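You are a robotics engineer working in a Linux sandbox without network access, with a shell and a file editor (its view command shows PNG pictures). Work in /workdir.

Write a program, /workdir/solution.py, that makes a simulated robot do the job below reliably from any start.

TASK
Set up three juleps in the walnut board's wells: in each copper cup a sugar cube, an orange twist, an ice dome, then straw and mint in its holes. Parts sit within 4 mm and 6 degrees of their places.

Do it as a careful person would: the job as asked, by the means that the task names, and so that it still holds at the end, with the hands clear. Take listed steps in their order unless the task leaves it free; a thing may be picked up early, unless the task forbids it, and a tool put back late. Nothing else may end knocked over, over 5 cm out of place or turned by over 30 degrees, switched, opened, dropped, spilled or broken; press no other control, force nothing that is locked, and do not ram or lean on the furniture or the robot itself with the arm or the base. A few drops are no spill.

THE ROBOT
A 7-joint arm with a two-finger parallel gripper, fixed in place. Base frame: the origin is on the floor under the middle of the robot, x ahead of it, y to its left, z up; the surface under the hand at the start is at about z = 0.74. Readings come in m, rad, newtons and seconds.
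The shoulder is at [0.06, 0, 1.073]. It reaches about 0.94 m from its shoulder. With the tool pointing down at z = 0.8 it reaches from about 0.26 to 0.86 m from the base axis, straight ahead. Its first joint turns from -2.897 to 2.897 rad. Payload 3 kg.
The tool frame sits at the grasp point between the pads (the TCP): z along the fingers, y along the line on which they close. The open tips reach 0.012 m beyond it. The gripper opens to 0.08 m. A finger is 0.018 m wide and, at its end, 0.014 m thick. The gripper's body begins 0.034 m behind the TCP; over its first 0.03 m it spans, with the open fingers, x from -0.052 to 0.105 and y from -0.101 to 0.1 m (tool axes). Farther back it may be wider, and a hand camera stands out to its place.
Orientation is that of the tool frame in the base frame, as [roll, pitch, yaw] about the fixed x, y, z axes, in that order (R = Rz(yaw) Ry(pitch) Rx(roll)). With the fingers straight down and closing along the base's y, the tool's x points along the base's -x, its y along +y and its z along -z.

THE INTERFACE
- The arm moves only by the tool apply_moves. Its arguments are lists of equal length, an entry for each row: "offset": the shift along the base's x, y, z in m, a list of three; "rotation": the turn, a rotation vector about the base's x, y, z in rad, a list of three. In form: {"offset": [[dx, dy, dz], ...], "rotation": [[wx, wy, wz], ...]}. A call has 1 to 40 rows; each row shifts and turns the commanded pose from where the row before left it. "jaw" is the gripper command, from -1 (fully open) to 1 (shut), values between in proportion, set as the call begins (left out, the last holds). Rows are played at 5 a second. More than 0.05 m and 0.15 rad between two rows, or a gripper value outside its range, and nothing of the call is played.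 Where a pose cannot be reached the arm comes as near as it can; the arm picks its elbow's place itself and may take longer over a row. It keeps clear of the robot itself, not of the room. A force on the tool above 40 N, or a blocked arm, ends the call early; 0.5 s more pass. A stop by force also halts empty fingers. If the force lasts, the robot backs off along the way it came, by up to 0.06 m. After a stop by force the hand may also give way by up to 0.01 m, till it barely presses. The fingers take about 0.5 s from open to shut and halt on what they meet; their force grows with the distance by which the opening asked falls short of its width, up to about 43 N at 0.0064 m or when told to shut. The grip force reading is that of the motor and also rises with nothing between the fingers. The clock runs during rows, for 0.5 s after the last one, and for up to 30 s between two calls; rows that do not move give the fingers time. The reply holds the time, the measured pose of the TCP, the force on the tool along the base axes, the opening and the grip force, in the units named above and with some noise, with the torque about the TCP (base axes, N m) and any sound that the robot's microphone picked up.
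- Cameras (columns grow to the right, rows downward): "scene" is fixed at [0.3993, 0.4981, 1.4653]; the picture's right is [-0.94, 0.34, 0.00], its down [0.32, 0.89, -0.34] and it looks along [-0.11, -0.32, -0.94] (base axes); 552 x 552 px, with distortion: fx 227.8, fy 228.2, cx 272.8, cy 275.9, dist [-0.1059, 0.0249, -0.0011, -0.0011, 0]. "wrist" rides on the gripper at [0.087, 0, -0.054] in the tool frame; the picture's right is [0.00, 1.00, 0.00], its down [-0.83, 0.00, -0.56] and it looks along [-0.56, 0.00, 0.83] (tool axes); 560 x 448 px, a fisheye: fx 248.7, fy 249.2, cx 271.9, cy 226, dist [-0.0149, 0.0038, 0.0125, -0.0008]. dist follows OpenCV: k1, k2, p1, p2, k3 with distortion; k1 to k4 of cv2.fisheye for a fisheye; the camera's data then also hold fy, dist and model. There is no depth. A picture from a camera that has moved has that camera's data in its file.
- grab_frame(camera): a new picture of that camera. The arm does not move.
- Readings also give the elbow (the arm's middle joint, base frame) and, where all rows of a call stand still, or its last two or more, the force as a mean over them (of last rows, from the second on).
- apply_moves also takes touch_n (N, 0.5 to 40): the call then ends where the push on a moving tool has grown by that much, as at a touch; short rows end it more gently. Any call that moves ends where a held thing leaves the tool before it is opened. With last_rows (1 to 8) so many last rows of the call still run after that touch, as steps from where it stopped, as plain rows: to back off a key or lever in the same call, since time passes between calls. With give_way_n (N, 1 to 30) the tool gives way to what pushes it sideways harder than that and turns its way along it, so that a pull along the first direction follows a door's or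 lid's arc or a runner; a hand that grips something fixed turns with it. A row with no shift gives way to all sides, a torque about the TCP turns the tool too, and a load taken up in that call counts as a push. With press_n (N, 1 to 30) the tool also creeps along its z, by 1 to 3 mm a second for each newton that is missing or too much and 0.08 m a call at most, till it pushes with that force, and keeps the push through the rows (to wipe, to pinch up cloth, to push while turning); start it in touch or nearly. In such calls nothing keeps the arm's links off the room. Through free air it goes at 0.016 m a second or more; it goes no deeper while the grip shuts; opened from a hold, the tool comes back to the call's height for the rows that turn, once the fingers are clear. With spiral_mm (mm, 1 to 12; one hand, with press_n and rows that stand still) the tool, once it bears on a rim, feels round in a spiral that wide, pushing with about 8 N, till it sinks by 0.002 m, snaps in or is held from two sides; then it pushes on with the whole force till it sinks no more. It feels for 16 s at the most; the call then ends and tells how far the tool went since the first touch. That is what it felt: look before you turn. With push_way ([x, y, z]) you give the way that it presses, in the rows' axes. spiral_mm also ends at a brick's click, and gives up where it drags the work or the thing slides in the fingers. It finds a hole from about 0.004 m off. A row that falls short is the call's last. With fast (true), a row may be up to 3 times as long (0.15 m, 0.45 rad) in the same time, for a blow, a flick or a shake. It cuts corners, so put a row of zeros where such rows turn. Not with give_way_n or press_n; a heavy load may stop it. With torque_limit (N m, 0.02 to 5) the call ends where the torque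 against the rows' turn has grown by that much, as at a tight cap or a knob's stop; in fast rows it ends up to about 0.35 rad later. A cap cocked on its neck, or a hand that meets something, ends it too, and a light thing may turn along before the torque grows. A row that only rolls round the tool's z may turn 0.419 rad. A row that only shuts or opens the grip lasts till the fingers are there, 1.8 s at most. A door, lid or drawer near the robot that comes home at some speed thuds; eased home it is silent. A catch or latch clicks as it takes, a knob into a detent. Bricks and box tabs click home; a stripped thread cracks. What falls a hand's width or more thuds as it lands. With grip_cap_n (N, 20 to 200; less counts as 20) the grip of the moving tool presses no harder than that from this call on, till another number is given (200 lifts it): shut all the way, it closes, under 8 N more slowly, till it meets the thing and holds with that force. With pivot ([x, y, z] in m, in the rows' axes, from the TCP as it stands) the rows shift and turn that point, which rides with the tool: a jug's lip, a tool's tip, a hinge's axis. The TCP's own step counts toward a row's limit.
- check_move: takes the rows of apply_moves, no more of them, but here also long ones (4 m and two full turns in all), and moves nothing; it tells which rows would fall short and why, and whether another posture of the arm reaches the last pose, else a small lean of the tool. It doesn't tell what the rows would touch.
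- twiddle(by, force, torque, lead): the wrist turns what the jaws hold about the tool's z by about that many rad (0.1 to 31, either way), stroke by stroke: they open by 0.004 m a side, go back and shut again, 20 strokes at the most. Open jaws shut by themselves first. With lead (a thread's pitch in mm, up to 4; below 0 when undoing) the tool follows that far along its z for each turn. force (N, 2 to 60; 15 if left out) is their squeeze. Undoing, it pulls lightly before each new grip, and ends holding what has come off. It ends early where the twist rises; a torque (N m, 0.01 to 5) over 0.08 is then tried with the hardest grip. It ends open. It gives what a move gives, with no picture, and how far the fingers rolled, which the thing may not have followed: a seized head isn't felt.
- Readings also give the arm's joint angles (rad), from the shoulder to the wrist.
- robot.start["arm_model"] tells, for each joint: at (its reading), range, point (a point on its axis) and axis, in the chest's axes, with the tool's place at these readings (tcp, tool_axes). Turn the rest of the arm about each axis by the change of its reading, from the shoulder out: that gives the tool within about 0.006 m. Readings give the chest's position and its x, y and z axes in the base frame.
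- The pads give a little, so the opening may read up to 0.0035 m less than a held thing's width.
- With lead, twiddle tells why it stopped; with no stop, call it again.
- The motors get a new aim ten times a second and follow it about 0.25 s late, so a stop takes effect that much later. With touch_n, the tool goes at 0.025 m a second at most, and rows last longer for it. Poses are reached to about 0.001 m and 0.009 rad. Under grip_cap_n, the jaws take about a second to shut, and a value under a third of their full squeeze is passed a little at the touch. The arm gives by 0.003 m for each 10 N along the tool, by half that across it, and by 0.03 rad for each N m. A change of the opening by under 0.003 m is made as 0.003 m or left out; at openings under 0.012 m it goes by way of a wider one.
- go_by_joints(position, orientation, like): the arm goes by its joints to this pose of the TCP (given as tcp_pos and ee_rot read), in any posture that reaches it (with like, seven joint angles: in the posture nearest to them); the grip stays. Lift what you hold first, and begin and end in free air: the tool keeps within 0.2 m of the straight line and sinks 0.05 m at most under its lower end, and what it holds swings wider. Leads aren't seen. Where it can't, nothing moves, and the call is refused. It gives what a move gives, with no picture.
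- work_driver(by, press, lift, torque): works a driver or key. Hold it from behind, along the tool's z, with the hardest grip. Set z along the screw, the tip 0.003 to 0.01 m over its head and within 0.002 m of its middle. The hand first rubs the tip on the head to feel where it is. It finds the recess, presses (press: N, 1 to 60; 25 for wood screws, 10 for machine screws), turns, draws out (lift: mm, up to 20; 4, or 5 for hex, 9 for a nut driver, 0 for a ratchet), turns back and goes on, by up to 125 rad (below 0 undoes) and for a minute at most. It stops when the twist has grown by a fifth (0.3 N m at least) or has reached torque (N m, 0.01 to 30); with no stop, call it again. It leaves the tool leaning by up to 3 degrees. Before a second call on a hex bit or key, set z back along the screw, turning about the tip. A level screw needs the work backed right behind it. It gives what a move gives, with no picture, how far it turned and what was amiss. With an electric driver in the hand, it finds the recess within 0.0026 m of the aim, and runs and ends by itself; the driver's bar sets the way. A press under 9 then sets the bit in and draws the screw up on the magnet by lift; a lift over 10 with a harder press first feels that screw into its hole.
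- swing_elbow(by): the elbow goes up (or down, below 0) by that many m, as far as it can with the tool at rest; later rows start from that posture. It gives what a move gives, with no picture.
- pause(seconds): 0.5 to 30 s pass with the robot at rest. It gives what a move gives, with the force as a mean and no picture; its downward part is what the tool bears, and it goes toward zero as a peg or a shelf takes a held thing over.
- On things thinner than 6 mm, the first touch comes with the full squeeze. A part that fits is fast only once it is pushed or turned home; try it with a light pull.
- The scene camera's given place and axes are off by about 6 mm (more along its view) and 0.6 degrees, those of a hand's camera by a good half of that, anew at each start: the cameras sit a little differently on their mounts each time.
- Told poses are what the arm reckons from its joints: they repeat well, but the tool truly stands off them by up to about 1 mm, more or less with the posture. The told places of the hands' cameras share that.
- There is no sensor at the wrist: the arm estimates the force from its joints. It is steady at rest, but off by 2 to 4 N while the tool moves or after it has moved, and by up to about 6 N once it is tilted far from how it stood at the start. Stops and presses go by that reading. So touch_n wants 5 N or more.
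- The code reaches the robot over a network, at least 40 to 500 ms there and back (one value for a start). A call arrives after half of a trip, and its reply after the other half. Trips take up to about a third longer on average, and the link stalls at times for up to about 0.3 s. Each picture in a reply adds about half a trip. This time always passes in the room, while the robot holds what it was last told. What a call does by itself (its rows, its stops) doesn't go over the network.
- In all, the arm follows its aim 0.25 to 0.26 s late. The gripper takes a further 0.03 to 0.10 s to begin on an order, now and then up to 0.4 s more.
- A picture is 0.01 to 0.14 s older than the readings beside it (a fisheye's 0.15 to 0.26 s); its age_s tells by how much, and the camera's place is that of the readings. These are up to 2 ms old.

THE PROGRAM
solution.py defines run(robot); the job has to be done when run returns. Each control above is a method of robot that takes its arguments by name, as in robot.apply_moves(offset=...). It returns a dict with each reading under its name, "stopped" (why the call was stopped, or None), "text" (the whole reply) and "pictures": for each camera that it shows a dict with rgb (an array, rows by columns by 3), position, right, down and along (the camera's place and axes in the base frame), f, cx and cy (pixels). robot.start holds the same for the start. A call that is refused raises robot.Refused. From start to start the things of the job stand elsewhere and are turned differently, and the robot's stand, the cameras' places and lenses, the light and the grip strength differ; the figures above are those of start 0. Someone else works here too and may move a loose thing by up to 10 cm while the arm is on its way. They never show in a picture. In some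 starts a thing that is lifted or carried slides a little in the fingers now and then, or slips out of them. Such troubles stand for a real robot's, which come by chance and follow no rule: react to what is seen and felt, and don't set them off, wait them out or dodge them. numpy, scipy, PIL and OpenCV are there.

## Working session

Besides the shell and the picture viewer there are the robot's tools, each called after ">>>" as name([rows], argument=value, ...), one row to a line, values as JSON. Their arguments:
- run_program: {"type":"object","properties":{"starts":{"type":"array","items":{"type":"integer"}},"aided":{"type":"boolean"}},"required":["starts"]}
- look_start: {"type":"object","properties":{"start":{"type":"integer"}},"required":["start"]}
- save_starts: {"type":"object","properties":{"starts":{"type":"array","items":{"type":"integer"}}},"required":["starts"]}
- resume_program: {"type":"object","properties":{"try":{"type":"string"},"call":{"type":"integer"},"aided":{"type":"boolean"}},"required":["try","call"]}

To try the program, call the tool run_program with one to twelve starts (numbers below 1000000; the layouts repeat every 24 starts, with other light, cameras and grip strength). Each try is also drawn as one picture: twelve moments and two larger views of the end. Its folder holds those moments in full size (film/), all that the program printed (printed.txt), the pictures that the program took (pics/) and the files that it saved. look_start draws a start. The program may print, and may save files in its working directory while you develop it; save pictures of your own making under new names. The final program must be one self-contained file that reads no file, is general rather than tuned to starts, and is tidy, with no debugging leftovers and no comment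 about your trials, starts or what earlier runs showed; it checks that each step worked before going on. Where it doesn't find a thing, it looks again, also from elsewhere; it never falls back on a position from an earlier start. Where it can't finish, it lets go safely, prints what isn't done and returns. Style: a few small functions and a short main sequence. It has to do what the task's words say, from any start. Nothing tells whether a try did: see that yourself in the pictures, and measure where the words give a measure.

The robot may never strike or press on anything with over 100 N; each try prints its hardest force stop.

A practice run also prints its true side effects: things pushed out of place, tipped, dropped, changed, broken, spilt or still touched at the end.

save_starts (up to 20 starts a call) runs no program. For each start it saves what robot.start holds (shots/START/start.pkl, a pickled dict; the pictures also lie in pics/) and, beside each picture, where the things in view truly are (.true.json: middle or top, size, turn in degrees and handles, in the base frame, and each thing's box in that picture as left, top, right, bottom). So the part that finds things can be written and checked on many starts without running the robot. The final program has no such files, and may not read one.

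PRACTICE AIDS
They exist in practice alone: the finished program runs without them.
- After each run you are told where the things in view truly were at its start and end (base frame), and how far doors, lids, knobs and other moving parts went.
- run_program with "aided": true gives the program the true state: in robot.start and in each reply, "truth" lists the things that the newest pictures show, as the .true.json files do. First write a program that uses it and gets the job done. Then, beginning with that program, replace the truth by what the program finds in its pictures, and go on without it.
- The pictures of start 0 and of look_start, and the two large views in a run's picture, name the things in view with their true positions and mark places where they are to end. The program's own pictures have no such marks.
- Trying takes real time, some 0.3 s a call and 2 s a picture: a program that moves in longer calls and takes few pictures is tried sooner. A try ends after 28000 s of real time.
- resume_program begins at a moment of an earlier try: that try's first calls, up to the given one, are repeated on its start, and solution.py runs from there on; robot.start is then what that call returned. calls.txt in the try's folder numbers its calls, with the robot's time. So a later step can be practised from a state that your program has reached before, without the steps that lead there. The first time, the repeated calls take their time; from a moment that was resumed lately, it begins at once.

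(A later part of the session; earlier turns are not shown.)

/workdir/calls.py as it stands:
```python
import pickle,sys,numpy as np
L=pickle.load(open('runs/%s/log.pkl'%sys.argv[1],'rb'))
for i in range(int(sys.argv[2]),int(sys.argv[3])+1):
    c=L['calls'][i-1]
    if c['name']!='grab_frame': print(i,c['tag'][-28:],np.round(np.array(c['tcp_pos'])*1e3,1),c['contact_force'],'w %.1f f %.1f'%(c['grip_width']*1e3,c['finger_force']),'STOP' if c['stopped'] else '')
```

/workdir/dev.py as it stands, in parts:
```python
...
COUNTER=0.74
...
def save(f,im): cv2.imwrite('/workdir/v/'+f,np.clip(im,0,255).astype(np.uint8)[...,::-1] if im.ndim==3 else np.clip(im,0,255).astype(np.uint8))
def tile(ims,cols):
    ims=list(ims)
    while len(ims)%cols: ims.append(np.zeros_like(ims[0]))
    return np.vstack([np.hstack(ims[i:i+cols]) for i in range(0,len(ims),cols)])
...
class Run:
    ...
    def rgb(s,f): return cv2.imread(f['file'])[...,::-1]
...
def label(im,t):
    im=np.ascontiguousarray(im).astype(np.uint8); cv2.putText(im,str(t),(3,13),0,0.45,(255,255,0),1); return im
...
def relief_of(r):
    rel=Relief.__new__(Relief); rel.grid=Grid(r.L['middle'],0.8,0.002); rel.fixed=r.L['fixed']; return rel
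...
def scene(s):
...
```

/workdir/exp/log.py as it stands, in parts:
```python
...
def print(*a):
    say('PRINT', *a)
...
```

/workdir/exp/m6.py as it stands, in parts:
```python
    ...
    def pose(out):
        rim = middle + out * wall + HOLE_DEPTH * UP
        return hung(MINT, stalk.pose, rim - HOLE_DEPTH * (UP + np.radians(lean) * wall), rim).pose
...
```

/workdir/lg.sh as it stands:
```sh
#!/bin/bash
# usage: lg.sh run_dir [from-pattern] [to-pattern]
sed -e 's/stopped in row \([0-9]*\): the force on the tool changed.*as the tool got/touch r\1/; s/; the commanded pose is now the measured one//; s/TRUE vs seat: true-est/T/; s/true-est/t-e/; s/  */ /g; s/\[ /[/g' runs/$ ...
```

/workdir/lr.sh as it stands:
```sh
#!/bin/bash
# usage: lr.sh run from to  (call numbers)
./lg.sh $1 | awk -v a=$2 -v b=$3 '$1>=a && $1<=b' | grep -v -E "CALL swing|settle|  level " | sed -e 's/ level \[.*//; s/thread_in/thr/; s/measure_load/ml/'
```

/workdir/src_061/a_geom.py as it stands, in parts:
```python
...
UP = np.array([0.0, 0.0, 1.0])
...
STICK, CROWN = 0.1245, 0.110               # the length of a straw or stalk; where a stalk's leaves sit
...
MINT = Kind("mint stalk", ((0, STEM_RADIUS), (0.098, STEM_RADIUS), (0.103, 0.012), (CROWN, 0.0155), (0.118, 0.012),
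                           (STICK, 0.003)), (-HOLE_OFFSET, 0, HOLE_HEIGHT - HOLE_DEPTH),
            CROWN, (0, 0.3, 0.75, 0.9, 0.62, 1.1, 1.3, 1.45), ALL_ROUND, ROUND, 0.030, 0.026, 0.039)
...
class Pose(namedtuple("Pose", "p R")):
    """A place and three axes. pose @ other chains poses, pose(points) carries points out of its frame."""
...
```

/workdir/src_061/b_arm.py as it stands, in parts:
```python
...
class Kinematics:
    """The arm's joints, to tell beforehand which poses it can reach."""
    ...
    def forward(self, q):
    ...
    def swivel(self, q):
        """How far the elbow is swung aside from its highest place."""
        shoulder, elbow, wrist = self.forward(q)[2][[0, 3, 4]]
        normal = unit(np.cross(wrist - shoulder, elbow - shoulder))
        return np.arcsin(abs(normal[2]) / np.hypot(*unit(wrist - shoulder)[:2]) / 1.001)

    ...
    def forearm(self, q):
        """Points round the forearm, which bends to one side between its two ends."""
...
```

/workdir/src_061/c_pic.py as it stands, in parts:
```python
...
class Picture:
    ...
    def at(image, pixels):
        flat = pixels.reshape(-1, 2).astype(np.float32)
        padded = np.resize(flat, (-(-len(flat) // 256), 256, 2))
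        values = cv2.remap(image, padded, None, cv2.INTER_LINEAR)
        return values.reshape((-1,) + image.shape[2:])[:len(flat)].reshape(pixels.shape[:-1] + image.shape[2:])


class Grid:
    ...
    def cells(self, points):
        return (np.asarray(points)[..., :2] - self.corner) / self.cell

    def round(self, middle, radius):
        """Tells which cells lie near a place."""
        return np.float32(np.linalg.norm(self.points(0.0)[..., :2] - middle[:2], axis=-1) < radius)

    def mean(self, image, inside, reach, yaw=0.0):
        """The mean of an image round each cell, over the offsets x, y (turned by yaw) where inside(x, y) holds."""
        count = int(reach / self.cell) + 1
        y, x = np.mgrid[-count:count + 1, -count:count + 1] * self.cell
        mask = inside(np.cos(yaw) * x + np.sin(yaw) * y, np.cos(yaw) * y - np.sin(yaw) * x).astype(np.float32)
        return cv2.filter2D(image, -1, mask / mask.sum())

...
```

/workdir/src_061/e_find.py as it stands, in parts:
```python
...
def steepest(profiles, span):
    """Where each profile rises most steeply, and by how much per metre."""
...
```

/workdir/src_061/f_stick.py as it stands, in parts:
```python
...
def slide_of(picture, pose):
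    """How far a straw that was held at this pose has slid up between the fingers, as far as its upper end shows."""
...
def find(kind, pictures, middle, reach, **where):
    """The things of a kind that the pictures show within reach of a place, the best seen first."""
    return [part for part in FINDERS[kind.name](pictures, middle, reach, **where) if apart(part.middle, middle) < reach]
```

View /workdir/v/a.png

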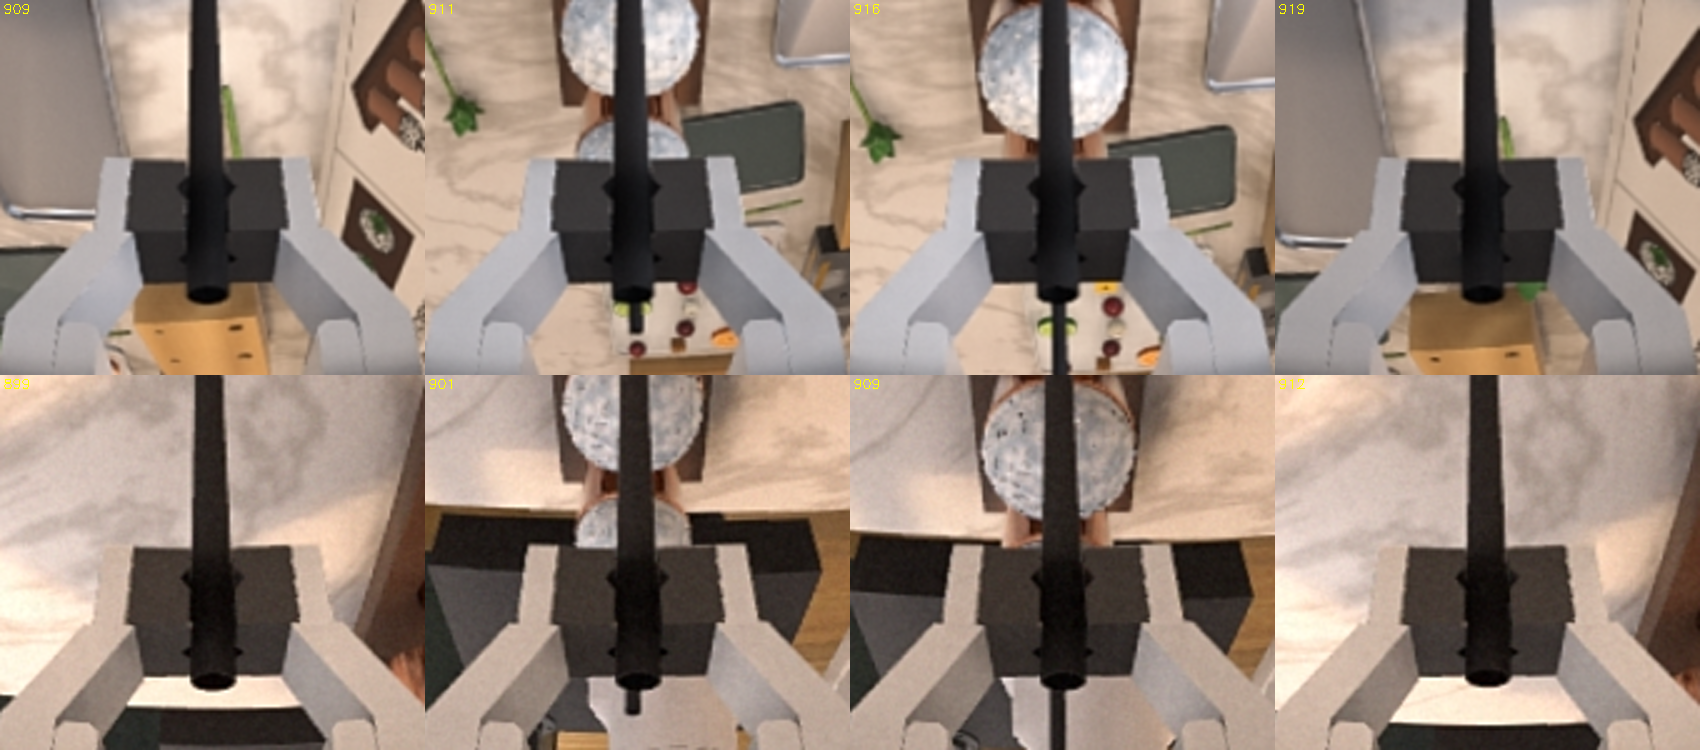

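```bash
cd /workdir && cat > t188.py <<'E'
from dev import *
old_end=straw_end
def new_end(picture, guess, way, reach):
    span = np.linspace(-reach, reach, 61)
    pixels = picture.pixels(guess + np.outer(np.linspace(-0.004, 0.004, 17), picture.tool.R[:, 1])[:, None] + np.outer(span, way))
    gray = ndimage.maximum_filter1d(picture.at(picture.gray, pixels), 9, axis=0)[4:-4].min(0, keepdims=True)
    return steepest(gray, span)[0][0], steepest(np.log(gray + 0.05), span)[1][0]
import dev
rows=[]
for d in sorted(glob.glob('runs/063_start*')+glob.glob('runs/059_start*')+glob.glob('runs/055_start*')+glob.glob('runs/051_start*')):
    try: r=Run(d[5:])
    except Exception as e: continue
    for f in r.F:
        if f['load']=='straw':
            pic=r.pic(f); held=Pose(*f['held']); pose=pic.tool@held
            T=[t for t in f['truth'] if 'straw' in t['name'] and 'block' not in t['name']]
            if not T: continue
            t=min(T,key=lambda t:np.linalg.norm(t['centre']-pose(STICK/2*UP))); off=t['centre']-pose(STICK/2*UP)
            if np.linalg.norm(off)>0.011: continue
            out=[]
            for fn in (old_end,new_end):
                dev.straw_end=fn; out.append(dev.slide_of(pic,pose)*1e3)
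            rows.append((d[5:],f['call'],off@pose.R[:,2]*1e3,*out))
A=np.array([x[2:] for x in rows]); print(len(A))
for k in (1,2):
    m=A[:,k]!=0; e=(A[:,k]-A[:,0])[m]; print(m.mean(),np.median(e),np.percentile(np.abs(e-np.median(e)),[50,90,99,100]))
for x in rows:
    if max(abs(x[3]-x[2]),abs(x[4]-x[2]))>2.2 or abs(x[2])>2.5: print(x[0],x[1],np.round(x[2:],1))
E
python3 t188.py
```

```text
434
0.8341013824884793 0.4552714808314214 [ 0.4   1.06  5.13 15.51]
0.8778801843317973 0.2835423564001136 [ 0.4   1.06  4.29 10.  ]
051_start113 1006 [-6.1 -6.  -6.3]
051_start114 793 [-6.5 -6.5 -6.8]
051_start114 795 [-6.9 -6.5 -6.7]
051_start114 799 [-7.4 -6.7 -6.8]
051_start115 1200 [-2.9  0.  -2.5]
051_start116 911 [-0.1  2.3  0.8]
051_start119 1834 [6.8 6.4 6.3]
051_start119 1837 [7.7 7.6 7.5]
051_start119 1841 [7.9 7.4 7.5]
051_start131 733 [-2.8 -3.5 -3.7]
051_start131 737 [-4.9 -5.5 -5.6]
055_start107 930 [-7.  -5.6 -5.8]
055_start107 932 [-6.6 -6.3 -6.5]
055_start107 936 [-6.3 -5.6 -5.7]
055_start107 948 [-5.1 -4.7 -4.7]
055_start107 962 [-1.2 -5.2 -5.2]
055_start108 907 [-3.6 -2.1  0. ]
055_start112 888 [-4.6 -5.1 -5.2]
055_start112 890 [-5.6 -6.9 -7.2]
055_start112 895 [-5.4  0.   0. ]
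055_start112 900 [2.4 0.  0.5]
055_start114 881 [-5.8 -5.3 -5.4]
055_start114 883 [-6.5 -5.2 -5.5]
055_start114 887 [-5.7 -5.  -5. ]
055_start119 2198 [-3.9 -3.5 -3.6]
055_start119 2200 [-5.4 -5.7 -5.9]
055_start119 2204 [-6.7 -6.3 -6.5]
055_start119 2209 [-2.7 -2.4 -2.4]
055_start21 1006 [-3.8 -3.2 -3.5]
055_start21 1008 [-4.4 -3.5 -3.8]
055_start21 1013 [-5.2 -4.  -4.5]
055_start21 1020 [-1.2 -4.4 -4.4]
055_start21 1031 [-0.2 -4.3 -4.3]
055_start73 834 [-7.6 -6.9 -7.1]
055_start73 836 [-6.8 -6.6 -6.9]
055_start73 840 [-6.4 -5.9 -6.3]
055_start73 848 [-1.4 -5.6 -5.7]
055_start73 852 [-4.3 -5.7 -5.7]
055_start73 855 [-0.6 -5.2 -5.2]
055_start75 834 [-4.1 -2.8 -3. ]
055_start75 836 [-3.6 -3.3 -3.3]
055_start75 840 [-5.1 -4.4 -4.4]
059_start144 910 [-2.8 -2.1 -2.4]
059_start146 1016 [-0.5  2.3  2.4]
059_start146 1018 [-3.2 -2.5 -2.6]
059_start149 971 [-1.   0.   2.1]
059_start151 1151 [-2.6 -1.  -1. ]
059_start151 1153 [-2.8 -1.3 -1.6]
059_start151 1218 [-1.   2.3  0. ]
059_start151 1227 [-3.5  0.   0. ]
059_start154 1241 [-4.  -3.3 -3.7]
059_start154 1245 [-1.7  5.3 -1. ]
059_start154 1257 [-7.1  0.  -6.5]
059_start155 755 [-2.9 -2.9 -3. ]
063_start156 711 [-6.  -6.3 -6.5]
063_start157 1521 [-4.2 -3.4 -3.7]
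063_start158 1028 [-2.8 -2.9 -3.2]
063_start159 829 [ 0.2  0.  10.5]
063_start159 888 [0.2 5.6 1. ]
063_start159 900 [-5.6  0.  -4. ]
063_start159 903 [-3.4  0.  -2.4]
063_start162 911 [-0.1  5.5 -0.2]
063_start162 916 [-6.3  9.7 -6. ]
063_start165 1064 [-3.  -1.9 -2.2]
063_start165 1080 [-2.3  0.   0. ]
063_start167 901 [-0.9  4.3 -0.5]
063_start167 909 [-4.7  9.5 -4.7]
```

```bash
cd /workdir && ./lr.sh 063_start166 395 660 | grep -v -E "held|plan|fit_held" | cut -c1-190 | head -70; ./lr.sh 063_start166 1130 1240 | grep -v -E "held|plan|fit_held" | cut -c1-190 | head -40
```

```text
407  see sugar cube q 1.07 t-e [0.1 -0. -0.5] yaw -0 tilt 0 err [-0.9 -0.1] 0.0 lens [2.4 3.2 150.1]
407  FIT sugar cube 0
407  choose [742.7 -158.5 815.7] 0.3 [-0. -0. 1.]
421  about [array([503.8, -23.4, 748.9]), array([763.3, 76.7, 749. ]), array([749.9, -161.9, 794.6])]
421  PRINT trouble: the mint stalk isn't where it was
428  close t-e [0.1 -0.1 -0.4] yaw -0 tilt 0
459  see sugar cube q 1.09 t-e [-0.1 -0.7 -0.5] yaw 1 tilt 0 err [-4.8 4.3] 0.0 lens [2.2 3.4 150.7]
459  poker [503.8 -23.4 748.9] 1.2
459  poker [763.3 76.7 749. ] inf
468  close t-e [-0.1 -0.1 -0.1] yaw 0 tilt 83
477  leaves True 30.1 10.8
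485  see sugar cube q 1.21 t-e [0.5 -0.4 -0.5] yaw 1 tilt 0 err [-5.3 3.9] -0.3 lens [-0.5 0.6 148.6]
493  poke -18.0,-4.0 -9.8,-7.9 did -18.5,-4.1 -9.7,-7.6
497  see sugar cube q 1.23 t-e [1.3 -0.2 -0.5] yaw -0 tilt 0 err [-0.9 3.5] 0.9 lens [0.6 0.7 149.3]
497  learn -0.1,-0.1 +-1.2
504  poke -0.8,6.0 -0.0,0.8 did -0.7,5.7 -0.0,0.9
506  see sugar cube q 1.24 t-e [0.7 0.2 -0.5] yaw 1 tilt 0 err [-0.9 0.9] 0.6 lens [0.5 1.4 148.2]
509  STOP nudge/put_back/set_down touch r2 [-0.7, 0.0, -0.7] [0.4915, -0.0705, 0.7568]
519  see sugar cube q 0.97 t-e [0.1 -0.1 -0.5] yaw -1 tilt 0 err [-0.4 1.4] 2.4 lens [1.2 1.3 150.3]
519  FIT orange twist 2
528  close t-e [0.1 -2.1 0. ] yaw -2 tilt 0
532  STOP fetch/take touch r2 [-1.8, 0.2, 1.1] [0.5761, -0.1786, 0.7604]
557  see sugar cube q 1.01 t-e [0.1 -0.4 -0.5] yaw 1 tilt 0 err [-0.9 1. ] -1.1 lens [2.8 3. 149.5]
557  see orange twist q 0.68 t-e [-0.3 -1.2 0. ] yaw 1 tilt 0 err [-0.6 0.7] -1.5 lens [2.8 3. 149.5]
557  FIT orange twist 1
564  close t-e [-0.1 -2.2 0. ] yaw -2 tilt 0
590  see sugar cube q 1.05 t-e [0. 0.1 -0.5] yaw -1 tilt 0 err [-0.9 -0.2] 0.4 lens [2.3 2.6 148.7]
590  see orange twist q 0.82 t-e [0. -0.4 0. ] yaw 1 tilt 0 err [0.2 -0.8] -1.8 lens [2.3 2.6 148.7]
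590  FIT orange twist 0
590  choose [749.9 -161.9 794.6] 0.3 [-0. 0. 1.]
604  about [array([505.6, -21.8, 749.2]), array([763.3, 76.7, 749. ]), array([742.6, -158.4, 815.5])]
604  PRINT trouble: the mint stalk isn't where it was
604  choose [742.6 -158.4 815.5] 0.3 [0. 0. 1.]
618  about [array([505.6, -21.8, 749.2]), array([763.3, 76.7, 749. ])]
618  PRINT trouble: the mint stalk isn't where it was
625  close t-e [-0.4 -2.7 0. ] yaw -1 tilt 0
627  STOP fetch stopped in row 9: the force on the tool passed its limit at 44 N (the readings are from after the stop) [-1.9, 0.4, 0.5] [0.6773, -0.1842, 0.8316]
627  PRINT trouble: the arm met something on its way
627  FIT again orange twist 0
634  close t-e [0.1 -2.5 0. ] yaw -1 tilt 0
638  CALL go_by_joints time_s: 900.3 tcp_pos: [0.5114, -0.1328, 1.0899] ee_rot: [-3.14, -0.005, -1.464] contact_force: [-0.
638  UNWIND
639  PRINT trouble: the arm couldn't get to a place
643  CALL go_by_joints time_s: 912.6 tcp_pos: [0.5118, -0.1291, 1.0903] ee_rot: [-3.138, -0.15, -1.466] contact_force: [-1.
643  UNWIND
649  close t-e [0.1 -2.3 0. ] yaw -1 tilt 0
651  STOP fetch stopped in row 10: the force on the tool passed its limit at 56 N (the readings are from after the stop) [-1.5, 0.9, 2.4] [0.6792, -0.1826, 0.8181]
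651  PRINT trouble: the arm met something on its way
651  FIT ice dome 2
653  STOP fetch/look_closely stopped in row 2: the force on the tool passed its limit at 40 N (the readings are from after the stop) [-6.0, 0.3, 11.4] [0.679, -0.183, 0.8
653  PRINT trouble: the arm met something on its way
653  FIT ice dome 1
660  close t-e [-1.2 87.2 0. ] yaw 1 tilt 0
1140  leaves True 30.1 11.7
1175  inspect mint stalk 2 T [2.2 -3.2 -0.2] yaw -1 tilt 7 | seen foot [-2.7 4. -0. ] mid [2.4 -1.8 -0.5] yaw -5.2 tilt 7.1 q 1.00
1175  choose [519.8 116.1 880.7] 0.5 [-0. -0. 4.]
1184  leaves True 29.8 11.6
1208  inspect mint stalk 2 T [1.2 -1.2 -0.2] yaw -1 tilt 3 | seen foot [-1.9 -0.3 -0. ] mid [0.9 -0.1 -0.1] yaw -5.4 tilt 2.6 q 1.00
1208  FIT mint stalk 1
1208  choose [763.3 76.7 749. ] 2.8 [-0. 0. 6.5]
1215  close t-e [-0.3 0.4 -0.7] yaw -1 tilt 83
1217  STOP lay_out/fetch stopped in row 8: the arm was blocked (forearm on something outside) [-2.2, -0.4, 0.0] [0.7504, 0.0622, 0.888]
1217  PRINT trouble: the arm met something on its way
1217  FIT mint stalk 0
1217  choose [762.3 77.6 749.7] 2.3 [-0. -0. 1.]
1224  close t-e [-0.3 0.2 -0.1] yaw -1 tilt 83
1226  STOP lay_out/fetch stopped in row 11: the arm was blocked (forearm on something outside) [-1.9, -1.1, -0.2] [0.7642, 0.0516, 0.8476]
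1226  PRINT trouble: the arm met something on its way
1226  FIT again mint stalk 2
1231  CALL go_by_joints time_s: 1787.9 tcp_pos: [0.5147, 0.1193, 1.0899] ee_rot: [3.14, 0.299, 2.185] contact_force: [-0.4,
1231  UNWIND
1239  inspect mint stalk 2 T [-3.8 -0.2 -0.2] yaw 6 tilt 8 | seen foot [2.3 4.8 -0. ] mid [-4.1 -0.2 -0.6] yaw -5.6 tilt 7.5 q 1.00
1239  choose [513.8 118.7 880.7] 0.0 [-0. 0. 4.]
```

```bash
cd /workdir && cat > t189.py <<'E'
from dev import *
r=Run('063_start166')
print([f['call'] for f in r.F if 405<f['call']<422], [ (t['centre'],t['tilt'],t['yaw']) for f in r.F[:40] for t in f['truth'] if 'mint' in t['name'] and t['centre'][1]<-0.1][:1])
F=[f for f in r.F if 408<=f['call']<=421][:6]+[f for f in r.F if 1210<=f['call']<=1224][:2]
ims=[label(r.rgb(f),'%d %s %s'%(f['call'],f['tag'],(f['p']*1e3).round())) for f in F]
r=Run('063_start159')
ims+=[label(r.rgb(f),f['call']) for f in r.F if f['call']==829]
save('a.png',tile(ims,3))
E
python3 t189.py; ./lr.sh 063_start166 0 100 | head; python3 calls.py 063_start166 1215 1227 | cut -c1-200
```

```text
[407, 410, 412, 414, 417, 419, 421] []
78  survey mount [8.9 -0.1 0.6 -2.1 -0.8 -0.2] [('cup', 3), ('cube', 3), ('twist', 3), ('dome', 3), ('straw', 3), ('mint', 3)] board 80
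78  FIT copper cup 2
78  plan [441.7 284. 787.5] 0.0 tilt 0.00
78  plan [739.4 335.3 787.5] 0.0 tilt 0.00
78  plan [621.3 285.2 787.5] 0.0 tilt 0.00
85  close t-e [-0.3 -1. -0.5] yaw -2 tilt 0
96  held fetch off [-0.8 0.2 -0. ] tilt 0/0 yaw -1 w 57.3 f 20.0
98  held set_cup/ml off [-0. -0.4 0.3] tilt 0/0 yaw -1 w 57.3 f 20.0
98  fit_cup q 1.00 moved [-0.5 0.2 0. ] t-e [-0.4 -0.5 -0.3] yaw -1 tilt 0
1216 lay_out/fetch [674.9 129.1 882.3] [-0.3, -0.5, 0.2] w 39.7 f 0.1 
1217 lay_out/fetch [750.4  62.2 888. ] [-2.2, -0.4, 0.0] w 39.7 f 0.1 STOP
1218 lay_out/fetch/look_closely [750.8  62.5 888.3] [-2.0, -0.5, 0.2] w 49.9 f 0.1 
1219 lay_out/fetch/look_closely [721.9  31.4 882.2] [0.0, -0.7, -0.4] w 49.9 f 0.1 
1221 lay_out/fetch/look_closely [781.8 135.3 882.1] [-2.0, -1.2, -0.2] w 49.9 f 0.1 
1223 lay_out/fetch/look_closely [673.6 128.5 882.4] [-1.2, -0.3, -0.6] w 49.9 f 0.1 
1225 lay_out/fetch [673.6 128.5 882.3] [-0.9, -0.2, -0.7] w 39.7 f 0.0 
1226 lay_out/fetch [764.2  51.6 847.6] [-1.9, -1.1, -0.2] w 39.7 f 0.0 STOP
1227 inspect [764.4  51.6 848.3] [-2.1, -1.1, -0.3] w 59.8 f 0.1 
```

View /workdir/v/a.png

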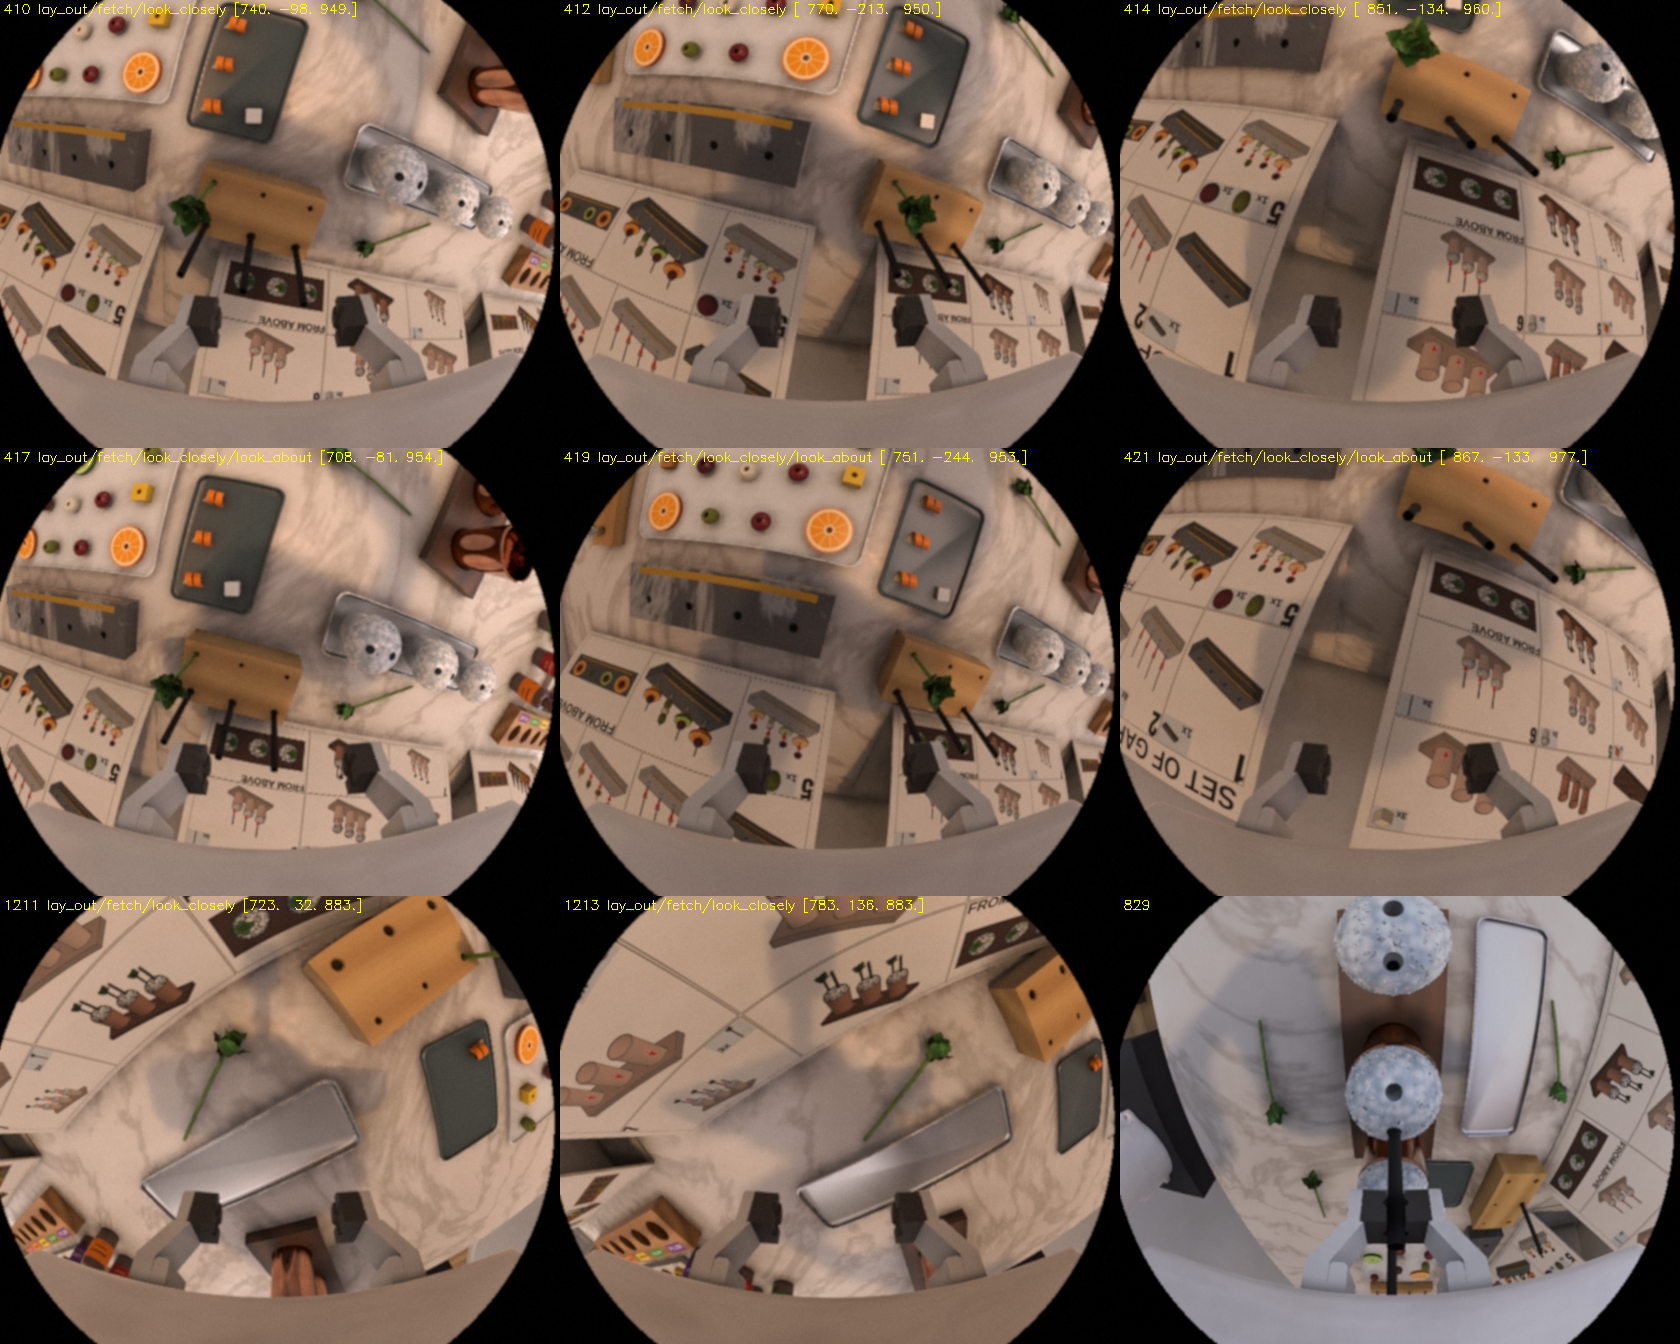

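```bash
cd /workdir && cat > t190.py <<'E'
from dev import *
r=Run('063_start166')
last=None
for f in r.F:
    for t in f['truth']:
        if 'mint' in t['name'] and t['centre'][1]<-0.1:
            k=(tuple(np.round(t['centre'],3)),t['tilt'])
            if k!=last: print(f['call'],k,t['yaw']); last=k
P=[r.pic(f) for f in r.F if not f['step']][-31:]
for p in find(MINT,P,np.array([0.6,0,0]),0.45): print(p.foot*1e3,p.way,p.quality)
for lo,hi in ((410,414),(417,421),(614,618)):
    P=[r.pic(f) for f in r.F if lo<=f['call']<=hi]
    print(lo,[(p.foot*1e3,p.way,p.quality) for p in find(MINT,P,np.array([0.74,-0.15,0]),0.1)])
d,parts=scene(22)
print([(p.foot*1e3,p.way) for p in parts if p.kind is MINT])
K=Kinematics(r.L['start']); rel=relief_of(r)
for c in (1216,1225):
    c=r.L['calls'][c]; q=np.array(c['joint angles']); print(q,c['ee_rot'],K.swivel(q)); pts=K.forearm(q); h=rel.fixed[rel.cells(pts)]; print((pts[:,2]-h).min(),pts[(pts[:,2]-h).argmin()],pts[:,0].max(),K.forward(q)[2][3:])
im=np.clip((rel.fixed-COUNTER)*800,0,255)[...,None]*np.ones(3)
cy,cx=rel.cells(pts); im[cy,cx]=[255,0,0]
save('a.png',im[150:650,150:650])
E
python3 t190.py; ls runs/063_start166/film | head -20
```

```text
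1329 ((np.float64(0.395), np.float64(-0.166), np.float64(0.75)), 83) 102.0
1354 ((np.float64(0.395), np.float64(-0.166), np.float64(0.799)), 83) 103.0
[521.09  35.97 741.29] [-0.28 -0.95  0.12] 0.8060876805691305
[732.89 130.36 741.07] [ 0.49 -0.86  0.13] 0.7899863933530061
[ 742.98 -157.46  751.64] [-0.   -0.02  1.  ] 0.48666422002298515
410 []
417 [(array([ 746.31, -159.23,  732.67]), array([ 0.06, -0.04,  1.  ]), np.float64(0.43456165373710676))]
614 []
[(array([520.74,  37.01, 741.62]), array([-0.28, -0.95,  0.12])), (array([731.82, 131.45, 741.23]), array([ 0.49, -0.86,  0.12])), (array([ 742.48, -157.5 ,  748.56]), array([ 0.  , -0.02,  1.  ]))]
[ 0.83  0.73 -0.76  2.01 -0.13  0.08 -2.15] [-3.128, -0.671, -0.539] 0.4759270196329278
0.9036657587982356 [0.54 0.16 0.9 ] 0.6336548396438578 [[0.27 0.15 1.27]
 [0.57 0.08 1.02]
 [0.57 0.08 1.02]
 [0.7  0.09 0.97]]
[ 0.81  0.89 -0.79  1.95 -0.28 -0.03 -1.93] [-3.14, -0.752, -0.529] 0.5964478617201282
0.8496282171229335 [0.55 0.13 0.85] 0.6481168589319658 [[0.3  0.16 1.23]
 [0.58 0.06 0.98]
 [0.58 0.06 0.98]
 [0.71 0.09 0.92]]
00_0s.png
01_53s.png
02_126s.png
03_201s.png
04_323s.png
05_492s.png
06_761s.png
07_940s.png
08_1160s.png
09_1431s.png
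10_1761s.png
11_2113s.png
```

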